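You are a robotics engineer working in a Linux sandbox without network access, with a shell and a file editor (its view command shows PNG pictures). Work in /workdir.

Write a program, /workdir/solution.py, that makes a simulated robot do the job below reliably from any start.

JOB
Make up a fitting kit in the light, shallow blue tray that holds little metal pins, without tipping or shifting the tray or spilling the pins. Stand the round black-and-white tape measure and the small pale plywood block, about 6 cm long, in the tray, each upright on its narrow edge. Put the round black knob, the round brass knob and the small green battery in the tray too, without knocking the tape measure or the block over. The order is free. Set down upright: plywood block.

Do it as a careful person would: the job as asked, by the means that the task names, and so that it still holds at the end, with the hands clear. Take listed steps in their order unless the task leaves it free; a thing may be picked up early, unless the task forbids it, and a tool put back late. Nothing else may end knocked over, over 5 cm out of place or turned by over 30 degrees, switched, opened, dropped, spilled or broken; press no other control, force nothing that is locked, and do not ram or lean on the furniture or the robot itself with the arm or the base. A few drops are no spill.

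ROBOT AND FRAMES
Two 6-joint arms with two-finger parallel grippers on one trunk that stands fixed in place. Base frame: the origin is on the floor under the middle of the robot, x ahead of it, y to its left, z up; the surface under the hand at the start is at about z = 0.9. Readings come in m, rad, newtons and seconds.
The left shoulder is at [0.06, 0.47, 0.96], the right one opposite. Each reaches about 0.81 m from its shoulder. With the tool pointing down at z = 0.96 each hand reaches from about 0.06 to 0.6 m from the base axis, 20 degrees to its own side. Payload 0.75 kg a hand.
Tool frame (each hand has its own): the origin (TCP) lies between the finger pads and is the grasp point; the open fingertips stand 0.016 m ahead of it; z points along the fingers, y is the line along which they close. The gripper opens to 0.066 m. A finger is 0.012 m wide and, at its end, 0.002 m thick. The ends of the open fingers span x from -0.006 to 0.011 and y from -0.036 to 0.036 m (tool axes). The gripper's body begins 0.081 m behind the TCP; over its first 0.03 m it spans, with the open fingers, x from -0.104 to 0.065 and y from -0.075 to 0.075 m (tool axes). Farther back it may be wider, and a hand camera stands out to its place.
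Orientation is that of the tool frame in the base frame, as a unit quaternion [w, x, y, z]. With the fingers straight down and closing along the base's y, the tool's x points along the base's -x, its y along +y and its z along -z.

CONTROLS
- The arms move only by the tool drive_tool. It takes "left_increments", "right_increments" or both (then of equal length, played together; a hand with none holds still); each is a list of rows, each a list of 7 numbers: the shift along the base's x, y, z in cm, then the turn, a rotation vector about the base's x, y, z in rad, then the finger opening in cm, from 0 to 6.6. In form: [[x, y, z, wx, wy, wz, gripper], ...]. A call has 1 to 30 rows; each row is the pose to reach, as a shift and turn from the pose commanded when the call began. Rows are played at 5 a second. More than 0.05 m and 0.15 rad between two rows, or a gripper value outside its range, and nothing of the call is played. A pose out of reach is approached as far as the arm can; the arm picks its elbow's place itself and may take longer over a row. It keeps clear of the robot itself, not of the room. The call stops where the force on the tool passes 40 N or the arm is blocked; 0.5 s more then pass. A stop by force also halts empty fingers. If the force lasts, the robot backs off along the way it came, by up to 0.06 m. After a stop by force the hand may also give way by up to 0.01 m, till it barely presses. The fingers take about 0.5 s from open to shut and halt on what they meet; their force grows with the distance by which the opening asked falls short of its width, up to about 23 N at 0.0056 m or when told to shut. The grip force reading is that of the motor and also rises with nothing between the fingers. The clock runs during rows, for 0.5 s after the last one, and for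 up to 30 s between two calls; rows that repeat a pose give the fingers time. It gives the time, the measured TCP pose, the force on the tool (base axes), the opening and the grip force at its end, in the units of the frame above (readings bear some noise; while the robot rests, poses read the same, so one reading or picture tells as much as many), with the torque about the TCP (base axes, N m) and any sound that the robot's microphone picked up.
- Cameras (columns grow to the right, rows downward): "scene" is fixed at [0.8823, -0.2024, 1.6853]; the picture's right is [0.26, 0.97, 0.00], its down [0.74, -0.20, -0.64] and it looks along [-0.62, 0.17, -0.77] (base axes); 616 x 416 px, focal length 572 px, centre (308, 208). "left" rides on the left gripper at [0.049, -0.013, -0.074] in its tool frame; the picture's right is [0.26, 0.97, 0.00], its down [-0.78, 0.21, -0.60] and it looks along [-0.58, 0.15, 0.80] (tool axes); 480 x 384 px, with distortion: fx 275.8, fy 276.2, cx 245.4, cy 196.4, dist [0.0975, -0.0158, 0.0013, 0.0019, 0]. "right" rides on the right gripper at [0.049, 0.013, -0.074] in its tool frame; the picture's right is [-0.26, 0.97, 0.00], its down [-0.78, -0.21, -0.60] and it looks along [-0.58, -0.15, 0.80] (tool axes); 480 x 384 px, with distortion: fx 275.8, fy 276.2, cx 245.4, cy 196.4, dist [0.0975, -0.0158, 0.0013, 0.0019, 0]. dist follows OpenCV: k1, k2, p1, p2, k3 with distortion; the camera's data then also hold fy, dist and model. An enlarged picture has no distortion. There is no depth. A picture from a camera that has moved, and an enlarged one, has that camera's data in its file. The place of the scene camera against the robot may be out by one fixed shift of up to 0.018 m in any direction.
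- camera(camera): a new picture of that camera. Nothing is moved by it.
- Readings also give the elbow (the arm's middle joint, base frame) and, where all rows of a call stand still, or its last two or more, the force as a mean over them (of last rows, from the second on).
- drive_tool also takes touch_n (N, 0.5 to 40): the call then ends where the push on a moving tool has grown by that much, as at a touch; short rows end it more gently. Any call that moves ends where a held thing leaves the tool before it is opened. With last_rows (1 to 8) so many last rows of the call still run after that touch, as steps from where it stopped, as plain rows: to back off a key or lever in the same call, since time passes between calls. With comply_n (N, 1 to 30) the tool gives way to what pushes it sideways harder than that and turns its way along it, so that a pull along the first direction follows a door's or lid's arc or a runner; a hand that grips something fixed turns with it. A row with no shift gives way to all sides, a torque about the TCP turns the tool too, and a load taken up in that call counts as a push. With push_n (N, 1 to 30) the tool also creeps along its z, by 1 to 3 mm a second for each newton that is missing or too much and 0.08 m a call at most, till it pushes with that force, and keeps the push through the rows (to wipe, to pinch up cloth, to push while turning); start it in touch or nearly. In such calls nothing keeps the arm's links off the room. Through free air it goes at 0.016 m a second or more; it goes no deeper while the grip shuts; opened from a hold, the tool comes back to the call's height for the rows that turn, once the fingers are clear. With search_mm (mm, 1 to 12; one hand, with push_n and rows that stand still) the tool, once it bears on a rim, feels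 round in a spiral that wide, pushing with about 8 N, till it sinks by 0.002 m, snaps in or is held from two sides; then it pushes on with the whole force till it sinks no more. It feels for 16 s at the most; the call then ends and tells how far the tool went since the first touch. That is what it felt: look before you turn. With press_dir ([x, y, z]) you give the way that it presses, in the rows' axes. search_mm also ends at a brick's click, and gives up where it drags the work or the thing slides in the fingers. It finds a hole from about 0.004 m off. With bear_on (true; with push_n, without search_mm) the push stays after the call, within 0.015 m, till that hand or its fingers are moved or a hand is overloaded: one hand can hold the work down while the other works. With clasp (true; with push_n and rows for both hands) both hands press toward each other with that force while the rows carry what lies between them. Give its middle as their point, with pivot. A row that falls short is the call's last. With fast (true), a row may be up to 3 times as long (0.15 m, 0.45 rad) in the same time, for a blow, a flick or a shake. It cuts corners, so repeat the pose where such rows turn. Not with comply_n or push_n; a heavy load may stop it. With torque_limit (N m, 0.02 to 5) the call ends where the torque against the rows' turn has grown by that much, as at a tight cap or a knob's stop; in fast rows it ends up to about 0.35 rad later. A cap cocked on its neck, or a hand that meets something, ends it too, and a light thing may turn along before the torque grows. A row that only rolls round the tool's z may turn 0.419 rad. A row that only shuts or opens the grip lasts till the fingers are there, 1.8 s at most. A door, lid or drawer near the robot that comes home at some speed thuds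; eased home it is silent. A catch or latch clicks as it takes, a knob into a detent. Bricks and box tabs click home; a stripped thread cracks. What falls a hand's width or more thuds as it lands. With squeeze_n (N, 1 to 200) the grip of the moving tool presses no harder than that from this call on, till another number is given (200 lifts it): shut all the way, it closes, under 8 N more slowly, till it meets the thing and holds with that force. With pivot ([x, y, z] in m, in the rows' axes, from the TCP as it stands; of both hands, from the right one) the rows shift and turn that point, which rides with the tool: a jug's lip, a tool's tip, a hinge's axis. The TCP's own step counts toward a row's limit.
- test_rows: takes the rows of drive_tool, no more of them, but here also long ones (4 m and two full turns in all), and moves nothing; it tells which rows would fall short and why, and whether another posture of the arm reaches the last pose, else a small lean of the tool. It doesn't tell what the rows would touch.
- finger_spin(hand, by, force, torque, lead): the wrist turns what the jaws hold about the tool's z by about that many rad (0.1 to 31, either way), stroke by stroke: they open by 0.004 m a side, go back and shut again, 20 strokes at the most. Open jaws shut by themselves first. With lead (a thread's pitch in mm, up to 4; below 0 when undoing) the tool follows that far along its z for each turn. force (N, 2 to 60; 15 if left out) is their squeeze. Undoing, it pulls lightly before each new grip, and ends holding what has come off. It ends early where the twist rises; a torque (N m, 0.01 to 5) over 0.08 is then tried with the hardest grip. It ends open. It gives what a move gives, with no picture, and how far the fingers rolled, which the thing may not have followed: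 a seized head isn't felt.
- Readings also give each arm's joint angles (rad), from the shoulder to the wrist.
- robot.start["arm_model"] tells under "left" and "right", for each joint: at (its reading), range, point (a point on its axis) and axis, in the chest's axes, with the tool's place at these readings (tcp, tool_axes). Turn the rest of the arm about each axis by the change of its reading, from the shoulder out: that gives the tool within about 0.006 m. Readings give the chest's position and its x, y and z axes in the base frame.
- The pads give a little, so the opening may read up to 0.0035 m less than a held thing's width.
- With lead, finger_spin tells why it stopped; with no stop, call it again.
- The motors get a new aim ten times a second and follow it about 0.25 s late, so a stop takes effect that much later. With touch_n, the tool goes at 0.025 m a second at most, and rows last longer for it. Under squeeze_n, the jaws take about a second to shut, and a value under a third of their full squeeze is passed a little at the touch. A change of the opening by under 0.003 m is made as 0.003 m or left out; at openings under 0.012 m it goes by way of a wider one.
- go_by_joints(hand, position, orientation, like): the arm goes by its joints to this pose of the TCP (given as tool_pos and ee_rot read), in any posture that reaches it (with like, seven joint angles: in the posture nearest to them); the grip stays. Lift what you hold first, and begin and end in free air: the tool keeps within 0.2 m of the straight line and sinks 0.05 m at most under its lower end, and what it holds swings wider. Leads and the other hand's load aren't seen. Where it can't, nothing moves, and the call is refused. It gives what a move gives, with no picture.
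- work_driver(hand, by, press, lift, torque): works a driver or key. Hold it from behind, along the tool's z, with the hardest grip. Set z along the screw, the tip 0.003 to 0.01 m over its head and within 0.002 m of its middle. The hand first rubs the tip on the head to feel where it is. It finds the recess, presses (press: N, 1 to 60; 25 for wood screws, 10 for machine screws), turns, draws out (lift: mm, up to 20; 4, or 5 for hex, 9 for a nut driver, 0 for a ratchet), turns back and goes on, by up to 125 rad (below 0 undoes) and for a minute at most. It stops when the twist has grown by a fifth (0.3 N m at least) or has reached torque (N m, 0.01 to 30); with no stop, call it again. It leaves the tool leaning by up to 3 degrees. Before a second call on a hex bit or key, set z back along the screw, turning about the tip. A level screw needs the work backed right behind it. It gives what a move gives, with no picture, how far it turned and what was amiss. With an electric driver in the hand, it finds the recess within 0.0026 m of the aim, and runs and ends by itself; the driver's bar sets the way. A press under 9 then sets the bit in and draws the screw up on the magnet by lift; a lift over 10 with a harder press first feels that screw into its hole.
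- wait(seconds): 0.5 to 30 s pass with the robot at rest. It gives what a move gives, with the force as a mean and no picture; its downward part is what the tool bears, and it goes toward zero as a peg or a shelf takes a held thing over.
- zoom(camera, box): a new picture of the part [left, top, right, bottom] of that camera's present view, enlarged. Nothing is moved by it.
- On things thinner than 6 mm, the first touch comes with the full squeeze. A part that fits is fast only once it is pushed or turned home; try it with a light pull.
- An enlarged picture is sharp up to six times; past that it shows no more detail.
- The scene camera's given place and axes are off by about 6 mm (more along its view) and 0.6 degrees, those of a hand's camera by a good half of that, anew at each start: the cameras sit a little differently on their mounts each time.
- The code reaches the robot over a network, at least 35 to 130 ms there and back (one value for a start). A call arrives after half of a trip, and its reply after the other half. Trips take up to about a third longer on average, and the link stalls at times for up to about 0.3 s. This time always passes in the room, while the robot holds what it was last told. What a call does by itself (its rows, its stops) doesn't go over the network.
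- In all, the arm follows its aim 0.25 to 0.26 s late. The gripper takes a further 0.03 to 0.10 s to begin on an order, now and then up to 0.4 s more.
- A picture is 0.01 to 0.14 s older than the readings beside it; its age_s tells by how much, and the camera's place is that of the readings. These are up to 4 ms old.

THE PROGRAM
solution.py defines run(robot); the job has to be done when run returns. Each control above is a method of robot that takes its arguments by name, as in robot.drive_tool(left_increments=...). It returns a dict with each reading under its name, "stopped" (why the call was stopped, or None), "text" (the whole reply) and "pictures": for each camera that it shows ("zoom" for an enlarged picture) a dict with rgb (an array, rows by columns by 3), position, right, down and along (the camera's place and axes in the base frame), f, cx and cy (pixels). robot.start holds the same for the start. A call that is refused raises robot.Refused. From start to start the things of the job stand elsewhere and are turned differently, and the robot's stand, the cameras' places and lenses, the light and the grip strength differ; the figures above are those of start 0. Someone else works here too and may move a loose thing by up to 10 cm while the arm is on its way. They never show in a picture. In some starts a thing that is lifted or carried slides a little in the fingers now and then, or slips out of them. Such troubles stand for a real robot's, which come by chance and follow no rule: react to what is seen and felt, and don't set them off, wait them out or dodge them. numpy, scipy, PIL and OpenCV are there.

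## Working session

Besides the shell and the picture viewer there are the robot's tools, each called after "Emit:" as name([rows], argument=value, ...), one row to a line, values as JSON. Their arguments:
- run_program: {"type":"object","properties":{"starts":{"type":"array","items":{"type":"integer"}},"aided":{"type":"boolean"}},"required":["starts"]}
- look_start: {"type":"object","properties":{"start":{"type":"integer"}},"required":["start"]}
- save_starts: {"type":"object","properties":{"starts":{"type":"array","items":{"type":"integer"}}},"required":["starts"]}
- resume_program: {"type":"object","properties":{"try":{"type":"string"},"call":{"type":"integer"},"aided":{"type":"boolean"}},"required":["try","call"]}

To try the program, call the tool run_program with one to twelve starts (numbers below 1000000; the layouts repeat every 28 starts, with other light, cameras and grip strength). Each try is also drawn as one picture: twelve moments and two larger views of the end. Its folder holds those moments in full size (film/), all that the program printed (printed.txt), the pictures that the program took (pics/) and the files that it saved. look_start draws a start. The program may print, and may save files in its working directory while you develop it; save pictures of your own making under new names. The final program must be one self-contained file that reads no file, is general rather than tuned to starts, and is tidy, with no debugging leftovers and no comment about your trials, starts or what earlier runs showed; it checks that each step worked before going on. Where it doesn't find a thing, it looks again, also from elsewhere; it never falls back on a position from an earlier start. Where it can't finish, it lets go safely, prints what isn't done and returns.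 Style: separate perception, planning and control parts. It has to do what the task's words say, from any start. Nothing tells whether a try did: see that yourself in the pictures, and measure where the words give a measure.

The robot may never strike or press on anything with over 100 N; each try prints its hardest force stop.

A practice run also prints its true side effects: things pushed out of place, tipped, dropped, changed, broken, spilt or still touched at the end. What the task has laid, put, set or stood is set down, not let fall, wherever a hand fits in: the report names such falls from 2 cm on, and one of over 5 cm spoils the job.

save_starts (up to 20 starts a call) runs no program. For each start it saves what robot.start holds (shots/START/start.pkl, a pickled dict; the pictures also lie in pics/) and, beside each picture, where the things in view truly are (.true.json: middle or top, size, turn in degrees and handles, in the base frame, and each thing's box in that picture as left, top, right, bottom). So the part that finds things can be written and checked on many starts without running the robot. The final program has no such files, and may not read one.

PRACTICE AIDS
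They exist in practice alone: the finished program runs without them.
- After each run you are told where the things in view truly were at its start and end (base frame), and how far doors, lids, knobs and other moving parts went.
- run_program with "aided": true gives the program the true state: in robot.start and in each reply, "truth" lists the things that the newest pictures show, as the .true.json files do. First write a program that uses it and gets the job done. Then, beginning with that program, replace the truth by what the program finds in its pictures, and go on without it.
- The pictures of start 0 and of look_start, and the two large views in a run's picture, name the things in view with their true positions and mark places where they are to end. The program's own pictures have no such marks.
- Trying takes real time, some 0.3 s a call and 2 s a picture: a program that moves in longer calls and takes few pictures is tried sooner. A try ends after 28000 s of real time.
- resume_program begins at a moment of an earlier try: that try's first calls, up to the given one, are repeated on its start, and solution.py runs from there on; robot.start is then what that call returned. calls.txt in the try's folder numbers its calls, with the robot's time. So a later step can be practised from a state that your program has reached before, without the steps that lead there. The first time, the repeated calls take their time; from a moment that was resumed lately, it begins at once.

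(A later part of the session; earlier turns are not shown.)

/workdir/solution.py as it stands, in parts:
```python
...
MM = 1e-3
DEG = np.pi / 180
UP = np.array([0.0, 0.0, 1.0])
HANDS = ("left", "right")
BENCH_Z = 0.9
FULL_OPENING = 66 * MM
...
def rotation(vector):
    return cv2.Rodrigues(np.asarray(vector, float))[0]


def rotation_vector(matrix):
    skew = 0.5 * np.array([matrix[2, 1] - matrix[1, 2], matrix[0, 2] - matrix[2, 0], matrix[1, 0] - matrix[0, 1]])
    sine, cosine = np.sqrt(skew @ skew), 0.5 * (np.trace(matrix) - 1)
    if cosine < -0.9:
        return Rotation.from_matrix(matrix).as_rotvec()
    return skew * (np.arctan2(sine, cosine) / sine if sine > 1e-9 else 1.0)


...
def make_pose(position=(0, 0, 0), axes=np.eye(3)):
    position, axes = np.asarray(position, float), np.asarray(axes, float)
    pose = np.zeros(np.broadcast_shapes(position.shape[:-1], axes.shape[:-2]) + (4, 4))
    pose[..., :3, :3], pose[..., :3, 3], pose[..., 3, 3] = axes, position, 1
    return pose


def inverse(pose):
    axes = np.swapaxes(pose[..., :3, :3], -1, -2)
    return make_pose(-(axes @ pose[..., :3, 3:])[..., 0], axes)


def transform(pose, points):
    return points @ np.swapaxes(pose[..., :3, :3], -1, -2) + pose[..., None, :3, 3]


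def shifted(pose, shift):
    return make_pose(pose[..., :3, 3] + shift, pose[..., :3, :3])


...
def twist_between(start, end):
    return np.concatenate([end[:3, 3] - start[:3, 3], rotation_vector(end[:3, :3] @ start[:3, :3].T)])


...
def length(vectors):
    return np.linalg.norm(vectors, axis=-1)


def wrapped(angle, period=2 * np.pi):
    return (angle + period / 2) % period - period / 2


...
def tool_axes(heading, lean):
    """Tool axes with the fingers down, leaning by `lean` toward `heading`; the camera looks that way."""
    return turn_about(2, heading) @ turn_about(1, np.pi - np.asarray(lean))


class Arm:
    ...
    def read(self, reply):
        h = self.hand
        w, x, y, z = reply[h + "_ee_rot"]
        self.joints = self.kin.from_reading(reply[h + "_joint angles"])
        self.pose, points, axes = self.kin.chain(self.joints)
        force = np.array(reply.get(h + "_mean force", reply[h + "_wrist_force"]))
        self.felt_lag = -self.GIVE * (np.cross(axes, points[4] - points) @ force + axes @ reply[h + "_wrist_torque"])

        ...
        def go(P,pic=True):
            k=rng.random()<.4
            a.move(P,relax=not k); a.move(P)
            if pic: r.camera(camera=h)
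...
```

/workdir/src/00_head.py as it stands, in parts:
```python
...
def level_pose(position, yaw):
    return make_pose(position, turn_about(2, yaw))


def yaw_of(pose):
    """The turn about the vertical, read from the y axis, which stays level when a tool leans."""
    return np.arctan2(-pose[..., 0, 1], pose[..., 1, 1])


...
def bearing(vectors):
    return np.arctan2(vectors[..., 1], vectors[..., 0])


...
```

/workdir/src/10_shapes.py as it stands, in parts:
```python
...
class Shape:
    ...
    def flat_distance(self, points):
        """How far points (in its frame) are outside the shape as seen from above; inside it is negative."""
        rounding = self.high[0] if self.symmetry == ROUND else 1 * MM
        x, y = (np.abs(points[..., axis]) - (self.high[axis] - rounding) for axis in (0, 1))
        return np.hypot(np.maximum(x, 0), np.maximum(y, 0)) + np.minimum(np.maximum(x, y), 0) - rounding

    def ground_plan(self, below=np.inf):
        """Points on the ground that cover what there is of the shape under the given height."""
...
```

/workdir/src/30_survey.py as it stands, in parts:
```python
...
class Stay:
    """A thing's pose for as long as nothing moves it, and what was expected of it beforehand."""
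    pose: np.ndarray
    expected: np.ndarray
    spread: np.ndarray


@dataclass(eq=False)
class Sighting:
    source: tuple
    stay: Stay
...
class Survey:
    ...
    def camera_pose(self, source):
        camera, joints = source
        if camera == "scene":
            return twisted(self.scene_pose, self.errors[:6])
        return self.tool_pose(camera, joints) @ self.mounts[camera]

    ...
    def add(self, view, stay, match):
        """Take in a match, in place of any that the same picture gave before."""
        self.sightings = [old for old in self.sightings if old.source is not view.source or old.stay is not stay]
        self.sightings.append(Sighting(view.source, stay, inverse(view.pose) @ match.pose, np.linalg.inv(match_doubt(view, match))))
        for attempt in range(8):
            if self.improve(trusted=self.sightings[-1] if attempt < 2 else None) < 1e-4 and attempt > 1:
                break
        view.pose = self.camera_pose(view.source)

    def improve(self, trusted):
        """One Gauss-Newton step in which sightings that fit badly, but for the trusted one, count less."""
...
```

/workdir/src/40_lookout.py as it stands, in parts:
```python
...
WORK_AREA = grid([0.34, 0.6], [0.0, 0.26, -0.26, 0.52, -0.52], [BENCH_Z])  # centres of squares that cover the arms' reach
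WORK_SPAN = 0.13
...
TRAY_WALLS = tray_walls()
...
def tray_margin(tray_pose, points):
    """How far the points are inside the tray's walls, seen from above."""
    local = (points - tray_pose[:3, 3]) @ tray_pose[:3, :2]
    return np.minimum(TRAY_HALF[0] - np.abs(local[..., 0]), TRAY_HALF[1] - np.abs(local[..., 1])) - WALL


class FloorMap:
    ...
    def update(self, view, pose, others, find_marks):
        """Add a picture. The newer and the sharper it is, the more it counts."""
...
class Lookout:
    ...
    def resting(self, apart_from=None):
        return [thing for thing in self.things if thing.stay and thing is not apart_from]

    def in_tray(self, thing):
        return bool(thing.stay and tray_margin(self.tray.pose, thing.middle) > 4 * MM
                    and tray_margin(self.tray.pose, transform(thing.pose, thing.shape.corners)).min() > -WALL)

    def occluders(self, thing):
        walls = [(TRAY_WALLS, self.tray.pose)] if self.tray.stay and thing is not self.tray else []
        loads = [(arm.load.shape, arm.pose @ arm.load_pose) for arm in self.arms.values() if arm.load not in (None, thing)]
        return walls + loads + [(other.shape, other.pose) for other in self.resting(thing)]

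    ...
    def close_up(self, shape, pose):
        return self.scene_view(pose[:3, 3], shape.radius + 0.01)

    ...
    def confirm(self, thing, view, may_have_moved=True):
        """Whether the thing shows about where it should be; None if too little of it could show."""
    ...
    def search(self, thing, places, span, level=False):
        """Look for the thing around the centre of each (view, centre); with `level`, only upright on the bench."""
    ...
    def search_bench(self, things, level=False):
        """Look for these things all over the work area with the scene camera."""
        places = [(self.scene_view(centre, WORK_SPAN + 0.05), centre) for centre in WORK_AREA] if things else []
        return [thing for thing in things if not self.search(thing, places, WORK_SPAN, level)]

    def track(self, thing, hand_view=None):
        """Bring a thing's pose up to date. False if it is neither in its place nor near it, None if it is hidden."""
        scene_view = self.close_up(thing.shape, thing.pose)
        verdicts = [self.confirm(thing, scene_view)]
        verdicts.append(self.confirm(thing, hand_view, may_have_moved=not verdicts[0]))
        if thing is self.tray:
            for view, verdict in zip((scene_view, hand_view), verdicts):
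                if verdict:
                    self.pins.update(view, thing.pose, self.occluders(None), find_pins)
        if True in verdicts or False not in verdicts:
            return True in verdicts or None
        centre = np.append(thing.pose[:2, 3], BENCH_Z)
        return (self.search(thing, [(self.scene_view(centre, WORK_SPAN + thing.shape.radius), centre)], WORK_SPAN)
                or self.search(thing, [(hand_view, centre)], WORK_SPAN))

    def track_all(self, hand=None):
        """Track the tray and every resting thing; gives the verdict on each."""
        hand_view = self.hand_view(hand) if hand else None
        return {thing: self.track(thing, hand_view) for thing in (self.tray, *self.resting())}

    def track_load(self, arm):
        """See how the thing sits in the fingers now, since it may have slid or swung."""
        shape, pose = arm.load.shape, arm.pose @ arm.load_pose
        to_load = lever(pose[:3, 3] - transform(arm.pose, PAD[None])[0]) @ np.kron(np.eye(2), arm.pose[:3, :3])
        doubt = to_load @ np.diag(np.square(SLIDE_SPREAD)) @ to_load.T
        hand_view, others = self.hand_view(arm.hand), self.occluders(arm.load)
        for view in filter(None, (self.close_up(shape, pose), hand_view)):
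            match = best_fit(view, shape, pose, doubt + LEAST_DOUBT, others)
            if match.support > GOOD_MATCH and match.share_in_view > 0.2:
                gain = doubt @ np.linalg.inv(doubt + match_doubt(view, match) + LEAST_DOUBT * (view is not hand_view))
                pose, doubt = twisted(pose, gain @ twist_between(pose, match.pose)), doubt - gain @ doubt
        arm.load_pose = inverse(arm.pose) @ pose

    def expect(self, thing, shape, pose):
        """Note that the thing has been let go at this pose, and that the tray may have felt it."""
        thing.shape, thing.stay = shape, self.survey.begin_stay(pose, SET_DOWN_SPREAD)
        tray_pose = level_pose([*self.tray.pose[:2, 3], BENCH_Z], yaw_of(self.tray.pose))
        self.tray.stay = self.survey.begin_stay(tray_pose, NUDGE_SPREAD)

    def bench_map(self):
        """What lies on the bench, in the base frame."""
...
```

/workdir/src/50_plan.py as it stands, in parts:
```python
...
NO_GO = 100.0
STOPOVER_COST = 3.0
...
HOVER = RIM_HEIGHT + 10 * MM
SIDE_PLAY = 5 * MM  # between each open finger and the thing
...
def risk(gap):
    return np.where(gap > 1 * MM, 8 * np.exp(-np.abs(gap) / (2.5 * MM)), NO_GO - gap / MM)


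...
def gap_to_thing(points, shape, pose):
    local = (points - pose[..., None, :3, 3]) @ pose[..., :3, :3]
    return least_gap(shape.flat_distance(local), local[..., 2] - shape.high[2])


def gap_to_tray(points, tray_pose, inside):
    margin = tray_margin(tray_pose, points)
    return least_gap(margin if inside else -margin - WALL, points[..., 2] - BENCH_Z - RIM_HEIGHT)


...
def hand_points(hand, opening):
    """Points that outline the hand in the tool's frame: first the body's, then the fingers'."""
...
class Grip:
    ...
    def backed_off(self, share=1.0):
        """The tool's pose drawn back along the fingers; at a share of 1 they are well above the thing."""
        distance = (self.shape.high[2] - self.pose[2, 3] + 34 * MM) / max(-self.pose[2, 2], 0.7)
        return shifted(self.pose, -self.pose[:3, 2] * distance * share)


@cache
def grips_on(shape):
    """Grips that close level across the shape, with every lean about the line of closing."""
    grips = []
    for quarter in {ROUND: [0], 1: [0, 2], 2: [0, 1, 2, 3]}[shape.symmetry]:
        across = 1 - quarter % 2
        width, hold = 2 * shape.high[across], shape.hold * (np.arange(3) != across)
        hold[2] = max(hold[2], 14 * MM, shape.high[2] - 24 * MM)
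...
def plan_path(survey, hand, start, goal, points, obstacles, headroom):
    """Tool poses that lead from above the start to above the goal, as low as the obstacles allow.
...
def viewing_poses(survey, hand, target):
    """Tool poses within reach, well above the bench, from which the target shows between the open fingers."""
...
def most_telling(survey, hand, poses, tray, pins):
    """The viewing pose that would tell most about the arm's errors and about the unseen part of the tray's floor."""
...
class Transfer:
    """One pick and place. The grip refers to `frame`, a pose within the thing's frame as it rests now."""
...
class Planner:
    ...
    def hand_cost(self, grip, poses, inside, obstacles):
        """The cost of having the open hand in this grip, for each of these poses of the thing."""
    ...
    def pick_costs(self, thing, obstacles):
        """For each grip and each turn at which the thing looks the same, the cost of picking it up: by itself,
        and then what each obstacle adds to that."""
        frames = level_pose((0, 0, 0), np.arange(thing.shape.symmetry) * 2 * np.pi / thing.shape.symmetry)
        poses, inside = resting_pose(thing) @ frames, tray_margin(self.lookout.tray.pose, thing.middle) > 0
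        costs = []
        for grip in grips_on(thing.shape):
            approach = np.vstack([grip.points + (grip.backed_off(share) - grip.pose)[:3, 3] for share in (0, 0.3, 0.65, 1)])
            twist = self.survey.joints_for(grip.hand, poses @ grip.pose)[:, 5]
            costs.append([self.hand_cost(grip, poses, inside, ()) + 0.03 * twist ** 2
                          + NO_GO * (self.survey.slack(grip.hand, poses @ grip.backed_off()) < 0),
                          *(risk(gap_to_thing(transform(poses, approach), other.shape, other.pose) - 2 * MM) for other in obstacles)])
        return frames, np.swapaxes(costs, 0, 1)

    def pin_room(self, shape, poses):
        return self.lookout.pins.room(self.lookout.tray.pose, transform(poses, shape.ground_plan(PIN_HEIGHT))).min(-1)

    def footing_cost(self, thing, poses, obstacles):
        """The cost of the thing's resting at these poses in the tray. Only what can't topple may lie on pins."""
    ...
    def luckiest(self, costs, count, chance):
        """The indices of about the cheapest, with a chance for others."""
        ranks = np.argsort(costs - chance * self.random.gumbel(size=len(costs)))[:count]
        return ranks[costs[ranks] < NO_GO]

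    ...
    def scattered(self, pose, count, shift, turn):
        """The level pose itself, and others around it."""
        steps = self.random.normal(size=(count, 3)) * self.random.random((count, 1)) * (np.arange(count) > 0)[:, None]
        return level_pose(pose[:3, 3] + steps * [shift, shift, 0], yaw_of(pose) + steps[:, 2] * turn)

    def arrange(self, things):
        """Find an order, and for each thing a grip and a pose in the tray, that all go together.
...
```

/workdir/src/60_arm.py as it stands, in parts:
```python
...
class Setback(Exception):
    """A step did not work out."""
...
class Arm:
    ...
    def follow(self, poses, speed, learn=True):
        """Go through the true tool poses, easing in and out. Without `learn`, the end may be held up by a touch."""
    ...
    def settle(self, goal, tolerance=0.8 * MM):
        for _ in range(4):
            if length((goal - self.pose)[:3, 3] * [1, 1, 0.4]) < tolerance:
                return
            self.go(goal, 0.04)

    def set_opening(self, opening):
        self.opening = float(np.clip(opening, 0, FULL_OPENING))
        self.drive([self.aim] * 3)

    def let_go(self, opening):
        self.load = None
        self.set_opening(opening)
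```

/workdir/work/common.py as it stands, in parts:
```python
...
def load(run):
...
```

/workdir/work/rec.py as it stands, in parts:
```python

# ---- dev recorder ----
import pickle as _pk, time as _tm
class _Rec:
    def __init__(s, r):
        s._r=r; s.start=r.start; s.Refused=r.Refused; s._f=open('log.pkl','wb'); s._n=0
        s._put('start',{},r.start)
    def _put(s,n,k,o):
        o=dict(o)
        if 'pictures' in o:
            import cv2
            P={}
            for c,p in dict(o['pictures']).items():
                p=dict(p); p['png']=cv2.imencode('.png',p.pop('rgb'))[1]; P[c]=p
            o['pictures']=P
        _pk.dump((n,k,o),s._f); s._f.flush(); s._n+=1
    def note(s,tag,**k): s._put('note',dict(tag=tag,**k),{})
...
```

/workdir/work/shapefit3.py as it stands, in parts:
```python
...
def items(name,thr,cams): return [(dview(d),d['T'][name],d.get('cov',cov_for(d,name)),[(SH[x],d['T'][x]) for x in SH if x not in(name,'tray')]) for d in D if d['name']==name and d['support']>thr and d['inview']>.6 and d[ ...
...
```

View /workdir/work/a.png

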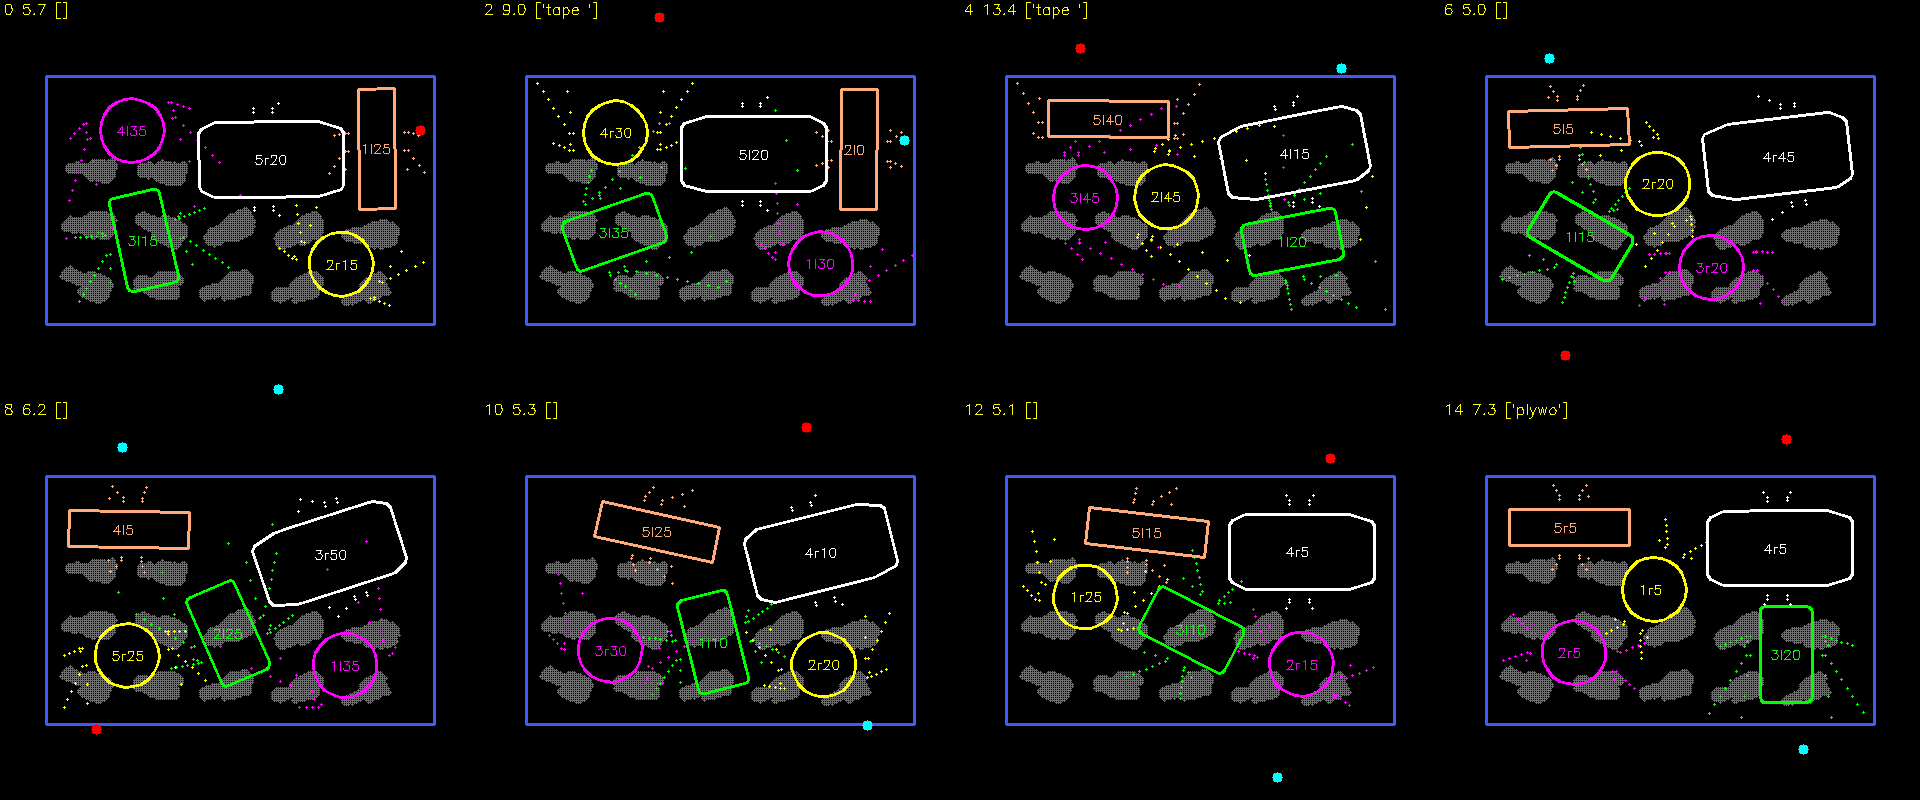

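```bash
cd /workdir/src; cat >> 50_plan.py <<'E'

    def stopover(self, thing, next_grips):
        """A transfer to a free place on the bench, after which the thing can be taken in one of the next grips.
        If those are grips on its upright stance and it lies now, the transfer also stands it up."""
        shape, others, bench = next_grips[0].shape, self.lookout.resting(thing), self.lookout.bench_map()
        sides = ConvexHull(np.vstack([transform(self.lookout.tray.pose, TRAY_WALLS.corners), *self.footholds])[:, :2]).equations
        places = self.random.uniform([*WORK_AREA[:, :2].min(0) - WORK_SPAN, -np.pi], [*WORK_AREA[:, :2].max(0), np.pi], (30000, 3))
        places = places[(places[:, :2] @ sides[:, :2].T + sides[:, 2]).max(1) < 0]
        poses = level_pose(np.c_[places[:, :2], np.full(len(places), BENCH_Z)], places[:, 2])
        points = transform(poses, shape.ground_plan())
        room = np.maximum(bench.room(np.eye(4), points), 25 * MM - thing.shape.flat_distance(transform(inverse(thing.pose), points)))
        costs = (risk(room.min(-1) / 2 - 2 * MM) + risk(gap_to_tray(points, self.lookout.tray.pose, False) / 3)
                 + sum(risk(gap_to_thing(points, other.shape, other.pose) / 3) for other in others)
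                 + 2 * length(poses[:, :3, 3] - thing.middle) + 2 * length(poses[:, :3, 3] - self.lookout.tray.middle) + 3 * places[:, 0])
        kept = self.luckiest(costs, 800, 0.7)
        poses, costs = poses[kept], costs[kept]
        costs += np.min([self.hand_cost(replace(grip, points=grip.swept), poses, False, others) for grip in next_grips], axis=0)
        frames, picks = self.pick_costs(thing, others)
        frame = np.eye(4) if shape is thing.shape else thing.shape.upright
        options = []
        for grip, pick in zip(grips_on(thing.shape), picks.sum(0)):
            grip = replace(grip.moved(inverse(frame)), shape=shape)
            if len(poses) and pick.min() < NO_GO and grip.pose[2, 2] < -0.55:
                totals = costs + pick.min() + grip.cost + self.hand_cost(grip, poses, False, others)
                options.append((totals.min(), Transfer(thing, frames[pick.argmin()] @ frame, grip, poses[totals.argmin()], False)))
        cost, transfer = min(options, key=lambda option: option[0], default=(NO_GO, None))
        return transfer if cost < NO_GO else None

    def next_transfer(self, things):
        """What to do next toward having these things in the tray; None if nothing can be done for any."""
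        for thing in things:
            if thing.must_stand and thing.shape is not thing.stances[0]:
                transfer = self.stopover(thing, [grip for grip in grips_on(thing.stances[0]) if grip.cost < 0.01])
                if transfer:
                    return transfer
        things = [thing for thing in things if grips_on(thing.shape) and (thing.shape is thing.stances[0] or not thing.must_stand)]
        while things and (steps := self.arrange(things)):
            thing, grip, target = steps[0]
            frames, costs = self.pick_costs(thing, self.lookout.resting(thing))
            least, costs = costs[0].min(), costs.sum(0)[grips_on(thing.shape).index(grip)]
            if costs.min() < (NO_GO if (thing, grip.hand) in self.no_stopover else least + STOPOVER_COST):
                return Transfer(thing, frames[costs.argmin()], grip, target, True)
            if (thing, grip.hand) in self.no_stopover:
                things.remove(thing)
            elif transfer := self.stopover(thing, [grip]):
                return transfer
            self.no_stopover.add((thing, grip.hand))
        return None

    def landing(self, transfer, load_pose):
        """The tool's pose for setting the load down at or near the target, as it sits in the fingers now:
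        level if the arm can manage that, else on an edge. None if it can't be done there."""
        grip, others = transfer.grip, self.lookout.resting()
        poses = self.scattered(transfer.target, 200, 4 * MM, 6 * DEG)
        costs = length(poses[:, :3, 3] - transfer.target[:3, 3]) / (4 * MM) + np.abs(wrapped(yaw_of(poses) - yaw_of(poses[0]))) / (8 * DEG)
        if transfer.into_tray:
            costs += self.footing_cost(transfer.thing, poses, others)
            poses[:, 2, 3] += PIN_HEIGHT * (self.pin_room(grip.shape, poses) < 0.5 * MM)
        else:
            costs += sum(risk(gap_to_thing(transform(poses, grip.shape.ground_plan()), other.shape, other.pose)) for other in others)
        slide = inverse(grip.pose @ load_pose)
        options = []
        for swing in np.linspace(0, 1, 5)[:, None] * rotation_vector(slide[:3, :3].T):
            tilt = make_pose(-(grip.shape.corners @ rotation(swing)[2]).min() * UP, rotation(swing))
            held = grip.moved(tilt @ slide)
            held = held.moved(make_pose(max(1.5 * MM - held.points[:, 2].min(), 0) * UP))
            totals = costs + (length(swing) / (6 * DEG)) ** 2 + self.hand_cost(held, poses, transfer.into_tray, others)
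            options.append((totals.min(), poses[totals.argmin()] @ held.pose))
        cost, pose = min(options, key=lambda option: option[0])
        return pose if cost < NO_GO else None
E
python - <<'E'
s=open('50_plan.py').read()
s=s.replace('''        return shifted(self.pose, -self.pose[:3, 2] * distance * share)
''','''        return shifted(self.pose, -self.pose[:3, 2] * distance * share)

    @property
    def swept(self):
        """The hand's outline on its way in along the fingers."""
        return np.vstack([self.points + (self.backed_off(share) - self.pose)[:3, 3] for share in (0, 0.3, 0.65, 1)])

    def moved(self, pose):
        return replace(self, pose=pose @ self.pose, points=transform(pose, self.points))
''')
s=s.replace('''            approach = np.vstack([grip.points + (grip.backed_off(share) - grip.pose)[:3, 3] for share in (0, 0.3, 0.65, 1)])
''','''            approach = transform(poses, grip.swept)
''').replace("gap_to_thing(transform(poses, approach), other","gap_to_thing(approach, other")
open('50_plan.py','w').write(s)
s=open('30_survey.py').read()
s=s.replace('''    spread: np.ndarray


@dataclass(eq=False)
class Sighting''','''    spread: np.ndarray
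    confirmed: bool = False


@dataclass(eq=False)
class Sighting''').replace('''        view.pose = self.camera_pose(view.source)

    def improve''','''        view.pose, stay.confirmed = self.camera_pose(view.source), True

    def improve''')
open('30_survey.py','w').write(s)
s=open('40_lookout.py').read()
a=s.index("    def track(self"); b=s.index("    def track_load")
s=s[:a]+'''    def track(self, thing, hand_view=None):
        """Bring a thing's pose up to date, looking around it if it isn't there; gives whether it was seen."""
        scene_view = self.close_up(thing.shape, thing.pose)
        verdicts = [self.confirm(thing, scene_view)]
        verdicts.append(self.confirm(thing, hand_view, may_have_moved=not verdicts[0]))
        if thing is self.tray:
            for view, verdict in zip((scene_view, hand_view), verdicts):
                if verdict:
                    self.pins.update(view, thing.pose, self.occluders(None), find_pins)
        if True in verdicts or False not in verdicts:
            return True in verdicts
        thing.stay.confirmed = False
        centre = np.append(thing.pose[:2, 3], BENCH_Z)
        return (self.search(thing, [(self.scene_view(centre, WORK_SPAN + thing.shape.radius), centre)], WORK_SPAN)
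                or self.search(thing, [(hand_view, centre)], WORK_SPAN))

    def track_all(self, hand=None):
        """Track the tray and every resting thing; gives those that are no longer where they were."""
        hand_view = self.hand_view(hand) if hand else None
        moved = []
        for thing in (self.tray, *self.resting()):
            shape, stay, was_confirmed = thing.shape, thing.stay, thing.stay.confirmed
            self.track(thing, hand_view)
            change = twist_between(stay.pose, thing.pose) * np.repeat([1, 0 if shape.symmetry == ROUND else shape.radius], 3)
            if thing.shape is not shape or length(change) > 5 * MM or (was_confirmed and not thing.stay.confirmed):
                moved.append(thing)
        return moved

'''+s[b:]
open('40_lookout.py','w').write(s)
E
cat > 70_job.py <<'E'


# ======================================================================================
# Control, part 2: the job.
# ======================================================================================

TRAVEL_SPEED, CARRY_SPEED, CLOSE_SPEED, TOUCH_SPEED = 0.16, 0.12, 0.05, 0.02
TRIES_PER_THING = 7


class Job:
    def __init__(self, robot):
        self.survey = Survey(robot.start)
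        self.arms = {hand: Arm(robot, self.survey, hand) for hand in HANDS}
        self.lookout = Lookout(robot, self.survey, self.arms)
        self.planner = Planner(self.survey, self.lookout)

    def done(self, thing):
        return self.lookout.in_tray(thing) and thing.stay.confirmed and (thing.stands or not thing.must_stand)

    def travel(self, arm, goal):
        """Rise and go across to the goal, or to just above it if something is that high."""
        points = hand_points(arm.hand, arm.width)
        if arm.load:
            points = np.vstack([points, transform(arm.load_pose, np.vstack([arm.load.shape.ground_plan(), arm.load.shape.corners[::3]]))])
        path = plan_path(self.survey, arm.hand, arm.pose, goal, points, self.lookout.resting(), 11 * MM if arm.load else 20 * MM)
        if path is None:
            raise Setback(f"the {arm.hand} arm has no clear way")
        if path[0, 2, 3] > arm.pose[2, 3] + 2 * MM:
            arm.go(path[0], CLOSE_SPEED)
        arm.follow(path[1:], CARRY_SPEED if arm.load else TRAVEL_SPEED)

    def park(self, arm):
        side = np.sign(arm.kinematics.shoulder[1])
        self.travel(arm, make_pose(arm.kinematics.shoulder + [0.24, side * 0.13, 0.16], tool_axes(0, 0)))
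        if arm.opening < FULL_OPENING:
            arm.set_opening(FULL_OPENING)

    def calibrate(self, arm):
        """Look at the tray from several sides, to learn the arm's errors and where the pins lie."""
        tray, views = self.lookout.tray, []
        for _ in range(5):
            poses = viewing_poses(self.survey, arm.hand, tray.middle)
            poses = [pose for pose in poses if all(length((pose @ self.survey.mounts[arm.hand] - view.pose)[:3, 3]) > 0.04 for view in views)]
            if poses:
                self.travel(arm, most_telling(self.survey, arm.hand, np.array(poses), tray, self.lookout.pins))
                views.append(self.lookout.hand_view(arm.hand))
                self.lookout.track(tray, views[-1])
        for view in views:
            self.lookout.confirm(tray, view, may_have_moved=False)
        self.park(arm)

    def look_by_hand(self, thing, centre):
        """Look for the thing around the centre with the hands' cameras, from either side."""
        for arm in sorted(self.arms.values(), key=lambda arm: length(centre - arm.kinematics.shoulder)):
            poses = viewing_poses(self.survey, arm.hand, centre)
            seen = False
            for side in (-1, 1) if len(poses) else ():
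                eyes = (poses @ self.survey.mounts[arm.hand])[:, :3, 3] - centre
                turns = wrapped(yaw_of(poses) - bearing(centre - arm.kinematics.shoulder))
                self.travel(arm, poses[np.argmax(eyes[:, 2] / length(eyes) ** 2 + 0.7 * side * turns)])
                view = self.lookout.hand_view(arm.hand)
                seen = (thing.stay and self.lookout.confirm(thing, view)) or self.lookout.search(thing, [(view, centre)], WORK_SPAN)
                if seen:
                    break
            self.park(arm)
            if seen:
                return True
        return False

    def find(self, things):
        """Look for those that aren't accounted for: near their last place, then all over the bench."""
        for thing in things:
            if thing.stay and not thing.stay.confirmed:
                self.look_by_hand(thing, np.append(thing.pose[:2, 3], BENCH_Z))
        for thing in self.lookout.search_bench([thing for thing in things if not (thing.stay and thing.stay.confirmed)]):
            any(self.look_by_hand(thing, centre) for centre in WORK_AREA)

    def pick(self, transfer):
        thing, grip, arm = transfer.thing, transfer.grip, self.arms[transfer.grip.hand]
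        self.travel(arm, transfer.source @ grip.backed_off())
        if moved := self.lookout.track_all(arm.hand):
            raise Setback(f"the {moved[0].name} is no longer where it was")
        source = transfer.source
        arm.set_opening(grip.opening + 4 * MM)
        arm.go(source @ grip.backed_off(0.9), CLOSE_SPEED)
        arm.settle(source @ grip.backed_off(0.8))
        for share, speed in ((0.2, CLOSE_SPEED), (0, TOUCH_SPEED)):
            if length(arm.go(source @ grip.backed_off(share), speed)) > 6 * MM:
                raise Setback(f"the fingers met something on their way to the {thing.name}")
        arm.settle(source @ grip.pose, 1.2 * MM)
        arm.set_opening(0)
        if abs(arm.width - grip.width) > 10 * MM:
            arm.set_opening(grip.opening)
            raise Setback(f"the fingers missed the {thing.name}")
        arm.load, arm.load_width = thing, arm.width
        arm.load_pose = shifted(inverse(grip.pose), (inverse(arm.pose) @ source @ grip.pose)[:3, 3] * [1, 0, 1])
        thing.shape, thing.stay = grip.shape, None

    def landing(self, arm, transfer):
        pose = self.planner.landing(transfer, arm.load_pose)
        if pose is None:
            raise Setback(f"there is no room to set the {transfer.thing.name} down")
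        return pose

    def place(self, transfer):
        arm, tray = self.arms[transfer.grip.hand], self.lookout.tray
        tray_before = tray.pose
        self.travel(arm, self.landing(arm, transfer))
        self.lookout.track_load(arm)
        self.lookout.track_all(arm.hand)
        if transfer.into_tray:
            target = tray.pose @ inverse(tray_before) @ transfer.target
            transfer = replace(transfer, target=level_pose(target[:3, 3], yaw_of(target)))
        goal = self.landing(arm, transfer)
        arm.settle(shifted(goal, min(arm.pose[2, 3] - goal[2, 3], 2 * HOVER) * UP), 1.2 * MM)
        if length(arm.go(shifted(goal, 9 * MM * UP), CLOSE_SPEED)) > 6 * MM:
            raise Setback(f"the {transfer.thing.name} met something on its way down")
        self.lookout.track_load(arm)
        goal = self.landing(arm, transfer)
        arm.settle(shifted(goal, 6 * MM * UP))
        arm.go(shifted(goal, -1 * MM * UP), TOUCH_SPEED, learn=False)
        self.release(arm)

    def release(self, arm):
        thing, pose = arm.load, arm.pose @ arm.load_pose
        arm.let_go(arm.load_width + 2 * SIDE_PLAY + 2 * MM)
        floor = BENCH_Z + FLOOR_HEIGHT * (tray_margin(self.lookout.tray.pose, pose[:3, 3]) > 0)
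        self.lookout.expect(thing, thing.shape, level_pose([*pose[:2, 3], np.clip(pose[2, 3], floor, floor + PIN_HEIGHT)], yaw_of(pose)))
        arm.go(shifted(arm.pose, 25 * MM * UP), CLOSE_SPEED)

    def carry_out(self, transfer):
        """Pick and place. After a setback, whatever is still in the hand goes back to where it came from."""
        arm, source = self.arms[transfer.grip.hand], transfer.source
        came_from_tray = self.lookout.in_tray(transfer.thing)
        try:
            self.pick(transfer)
            self.place(transfer)
        except Setback as setback:
            print(f"Setback: {setback}.")
            if isinstance(setback, Slipped):
                self.release(arm)
            elif arm.load:
                self.place(replace(transfer, target=level_pose(source[:3, 3], yaw_of(source)), into_tray=came_from_tray))
        self.park(arm)

    def work(self):
        lookout = self.lookout
        for arm in self.arms.values():
            self.park(arm)
        lookout.search_bench([lookout.tray, *lookout.things], level=True)
        self.find([lookout.tray])
        if not lookout.tray.stay:
            raise Setback("the tray is nowhere to be seen")
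        for arm in self.arms.values():
            self.calibrate(arm)
        self.find(lookout.things)
        self.planner.footholds = [thing.middle for thing in lookout.resting()]
        tries = dict.fromkeys(lookout.resting(), TRIES_PER_THING)
        while True:
            lookout.track_all()
            self.find([thing for thing in tries if tries[thing]])
            for thing in tries:
                tries[thing] *= thing.stay.confirmed
            transfer = self.planner.next_transfer([thing for thing in tries if tries[thing] and not self.done(thing)])
            if transfer is None:
                return
            tries[transfer.thing] -= 1
            self.carry_out(transfer)


def run(robot):
    job = Job(robot)
    try:
        job.work()
    except Setback as setback:
        print(f"Stopped: {setback}.")
    left_over = [thing.name for thing in job.lookout.things if not (job.lookout.tray.stay and job.done(thing))]
    print(f"Not done: {', '.join(left_over)}." if left_over else "The kit is complete.")
E
cd ../work; cat > dev.py <<'E'

# ---- dev hooks ----
_run=run
def run(robot):
    r=_Rec(robot); t0=_tm.time(); c0=_tm.process_time()
    def wrap(cls,name,before=None,after=None):
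        f=getattr(cls,name); f=getattr(f,'_orig',f)
        def g(self,*a,**k):
            if before: before(self,*a,**k)
            o=f(self,*a,**k)
            if after: after(o,self,*a,**k)
            return o
        g._orig=f; setattr(cls,name,g)
    est=lambda lk:{t.name:(t.stances.index(t.shape),t.pose.copy(),t.stay.confirmed) for t in [lk.tray]+lk.things if t.stay}
    wrap(Lookout,'track_all',after=lambda o,s,h=None:r.note('track',hand=h,est=est(s),errors=s.survey.errors.copy(),mounts=dict(s.survey.mounts),moved=[t.name for t in o]))
    wrap(Lookout,'confirm',after=lambda o,s,t,v,**k:r.note('confirm',name=t.name,cam=v and v.source[0],ok=o))
    wrap(Lookout,'search',after=lambda o,s,t,*a,**k:r.note('search',name=t.name,ok=o,est=est(s).get(t.name)))
    wrap(Lookout,'track_load',before=lambda s,a:r.note('load0',load=a.load_pose),after=lambda o,s,a:r.note('load',name=a.load.name,tool=a.pose,load=a.load_pose,width=a.width))
    wrap(Job,'carry_out',before=lambda s,t:r.note('transfer',name=t.thing.name,hand=t.grip.hand,grip=t.grip.pose,source=t.source,target=t.target,into=t.into_tray,pins=np.uint8(s.lookout.pins.distances/MM),earlier={k.name:v for k,v in s.planner.earlier.items()}))
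    wrap(Job,'release',before=lambda s,a:r.note('release',name=a.load.name,tool=a.pose,load=a.load_pose,width=a.width))
    wrap(Arm,'follow',after=lambda o,s,poses,speed,learn=True:r.note('move',hand=s.hand,err=twist_between(poses[-1],s.pose),speed=speed,learn=learn,trim=s.trim.copy(),pose=s.pose))
    wrap(Arm,'set_opening',after=lambda o,s,w:r.note('open',hand=s.hand,to=w,width=s.width))
    try: _run(r)
    except Exception:
        import traceback; print(traceback.format_exc()[-1500:])
    r.camera(camera='scene'); print('real',round(_tm.time()-t0),'cpu',round(_tm.process_time()-c0))
E
cat > ../build.sh <<'E'
#!/bin/sh
cd /workdir
if [ "$1" = final ]; then cat src/*.py > solution.py; else cat src/*.py work/rec.py work/dev.py $1 > solution.py; fi
python -m py_compile solution.py; wc -l solution.py
E
chmod +x ../build.sh; ../build.sh
```

```text
1773 solution.py
```

Emit:
run_program(starts=[5], aided=true)

```text
start 5: the program ran to its end; ended at 1127 s after 637 calls; force stops 0; side effects: none; picture: runs/006_start5/film.png
truly, at the start (base frame, m): tape measure middle [0.514, -0.19, 0.933], turned -125.0 degrees; hardware tray top [0.39, 0.019, 0.903], turned 56.0 degrees; plywood sample middle [0.526, 0.169, 0.925], turned -84.0 degrees; fresh battery middle [0.523, 0.281, 0.908], turned -142.0 degrees; hardware tray middle [0.39, 0.019, 0.917], turned 58.0 degrees; black knob middle [0.442, -0.207, 0.916], turned -17.0 degrees; cabinet knob middle [0.466, -0.275, 0.916], turned -72.0 degrees; shelf pin middle [0.357, -0.007, 0.906], turned 53.0 degrees; shelf pin middle [0.337, -0.036, 0.906], turned 54.0 degrees; shelf pin middle [0.36, -0.051, 0.906], turned 55.0 degrees; shelf pin middle [0.399, 0.006, 0.906], turned 82.0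 degrees; shelf pin middle [0.419, 0.034, 0.906], turned 81.0 degrees; shelf pin middle [0.384, -0.067, 0.906], turned 33.0 degrees; shelf pin middle [0.438, 0.063, 0.906], turned 57.0 degrees; shelf pin middle [0.38, -0.023, 0.906], turned 30.0 degrees; shelf pin middle [0.403, -0.038, 0.906], turned 51.0 degrees
truly, at the end (base frame, m): tape measure middle [0.389, 0.084, 0.937], turned -122.0 degrees; hardware tray top [0.383, 0.028, 0.903], turned 56.0 degrees; plywood sample middle [0.526, 0.169, 0.925], turned -84.0 degrees; fresh battery middle [0.523, 0.281, 0.908], turned -142.0 degrees; hardware tray middle [0.383, 0.028, 0.917], turned 58.0 degrees; black knob middle [0.376, -0.035, 0.92], turned 90.0 degrees; cabinet knob middle [0.4, 0.014, 0.917], turned -36.0 degrees; small drawer front middle [0.45, 0.74, 0.909], turned 180.0 degrees; face frame rail middle [0.51, -0.675, 0.909], turned -90.0 degrees; face frame rail middle [0.51, -0.75, 0.909], turned -90.0 degrees; wood screw middle [0.647, -0.46, 0.927], slid to 0.0 (shut 0.0, open 0.014); oak block middle [0.67, 0.74, 0.932], turned -180.0 degrees
truly, parts that move: wood screw slides from 0 (shut) to 14 (open) mm: 0 at the start, 0 to 0 on the way, 0 at the end
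Setback: the brass knob is no longer where it was.
Setback: the brass knob is no longer where it was.
Setback: the brass knob is no longer where it was.
Setback: the brass knob is no longer where it was.
Setback: the brass knob is no longer where it was.
Setback: the brass knob is no longer where it was.
Setback: the brass knob is no longer where it was.
Setback: the brass knob is no longer where it was.
Setback: the brass knob is no longer where it was.
Setback: the brass knob is no longer where it was.
Setback: the brass knob is no longer where it was.
Setback: the brass knob is no longer where it was.
Setback: the brass knob is no longer where it was.
Setback: the brass knob is no longer where it was.
Setback: the brass knob is no longer where it was.
Setback: the brass knob is no longer where it was.
Not done: plywood block, battery.
real 1658 cpu 305
```

```bash
cd /workdir; ls; ls runs runs/006_start5; wc -l src/*.py work/*.py; cat build.sh; cat work/rec.py work/dev.py
```

```text
__pycache__
build.sh
pics
runs
shots
solution.py
src
start0
work
runs:
003_start0
004_start0
005_start1
005_start14
005_start16
005_start2
005_start27
005_start3
005_start5
005_start6
006_start5

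runs/006_start5:
calls.txt
film
film.png
log.pkl
pics
printed.txt
solution.py
   184 src/00_head.py
   218 src/10_shapes.py
   265 src/20_view.py
   129 src/30_survey.py
   258 src/40_lookout.py
   376 src/50_plan.py
   116 src/60_arm.py
   179 src/70_job.py
    49 work/arm0.py
    27 work/carve.py
    30 work/common.py
    22 work/ctl.py
    26 work/dev.py
    14 work/err1.py
    45 work/err2.py
    17 work/err3.py
    19 work/err4.py
    17 work/err5.py
    39 work/ex1.py
    39 work/ex2.py
    50 work/ex3.py
    34 work/fingerfit.py
    28 work/kin.py
    22 work/lagfit.py
    25 work/lib.py
    45 work/mkviews.py
    28 work/plantest.py
    42 work/pnp.py
    22 work/rec.py
    33 work/sag.py
    52 work/shapefit.py
    34 work/shapefit2.py
    13 work/shapefit3.py
    14 work/t1.py
    19 work/t2.py
    13 work/t3.py
     7 work/v1.py
     4 work/v2.py
  2554 total
#!/bin/sh
cd /workdir
if [ "$1" = final ]; then cat src/*.py > solution.py; else cat src/*.py work/rec.py work/dev.py $1 > solution.py; fi
python -m py_compile solution.py; wc -l solution.py

# ---- dev recorder ----
import pickle as _pk, time as _tm
class _Rec:
    def __init__(s, r):
        s._r=r; s.start=r.start; s.Refused=r.Refused; s._f=open('log.pkl','wb'); s._n=0
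        s._put('start',{},r.start)
    def _put(s,n,k,o):
        o=dict(o)
        if 'pictures' in o:
            import cv2
            P={}
            for c,p in dict(o['pictures']).items():
                p=dict(p); p['png']=cv2.imencode('.png',p.pop('rgb'))[1]; P[c]=p
            o['pictures']=P
        _pk.dump((n,k,o),s._f); s._f.flush(); s._n+=1
    def note(s,tag,**k): s._put('note',dict(tag=tag,**k),{})
    def __getattr__(s,n):
        f=getattr(s._r,n)
        def g(**k):
            t=_tm.time(); o=f(**k); s._put(n,dict(k,_real=_tm.time()-t),o); return o
        return g

# ---- dev hooks ----
_run=run
def run(robot):
    r=_Rec(robot); t0=_tm.time(); c0=_tm.process_time()
    def wrap(cls,name,before=None,after=None):
        f=getattr(cls,name); f=getattr(f,'_orig',f)
        def g(self,*a,**k):
            if before: before(self,*a,**k)
            o=f(self,*a,**k)
            if after: after(o,self,*a,**k)
            return o
        g._orig=f; setattr(cls,name,g)
    est=lambda lk:{t.name:(t.stances.index(t.shape),t.pose.copy(),t.stay.confirmed) for t in [lk.tray]+lk.things if t.stay}
    wrap(Lookout,'track_all',after=lambda o,s,h=None:r.note('track',hand=h,est=est(s),errors=s.survey.errors.copy(),mounts=dict(s.survey.mounts),moved=[t.name for t in o]))
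    wrap(Lookout,'confirm',after=lambda o,s,t,v,**k:r.note('confirm',name=t.name,cam=v and v.source[0],ok=o))
    wrap(Lookout,'search',after=lambda o,s,t,*a,**k:r.note('search',name=t.name,ok=o,est=est(s).get(t.name)))
    wrap(Lookout,'track_load',before=lambda s,a:r.note('load0',load=a.load_pose),after=lambda o,s,a:r.note('load',name=a.load.name,tool=a.pose,load=a.load_pose,width=a.width))
    wrap(Job,'carry_out',before=lambda s,t:r.note('transfer',name=t.thing.name,hand=t.grip.hand,grip=t.grip.pose,source=t.source,target=t.target,into=t.into_tray,pins=np.uint8(s.lookout.pins.distances/MM),earlier={k.name:v for k,v in s.planner.earlier.items()}))
    wrap(Job,'release',before=lambda s,a:r.note('release',name=a.load.name,tool=a.pose,load=a.load_pose,width=a.width))
    wrap(Arm,'follow',after=lambda o,s,poses,speed,learn=True:r.note('move',hand=s.hand,err=twist_between(poses[-1],s.pose),speed=speed,learn=learn,trim=s.trim.copy(),pose=s.pose))
    wrap(Arm,'set_opening',after=lambda o,s,w:r.note('open',hand=s.hand,to=w,width=s.width))
    try: _run(r)
    except Exception:
        import traceback; print(traceback.format_exc()[-1500:])
    r.camera(camera='scene'); print('real',round(_tm.time()-t0),'cpu',round(_tm.process_time()-c0))
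```

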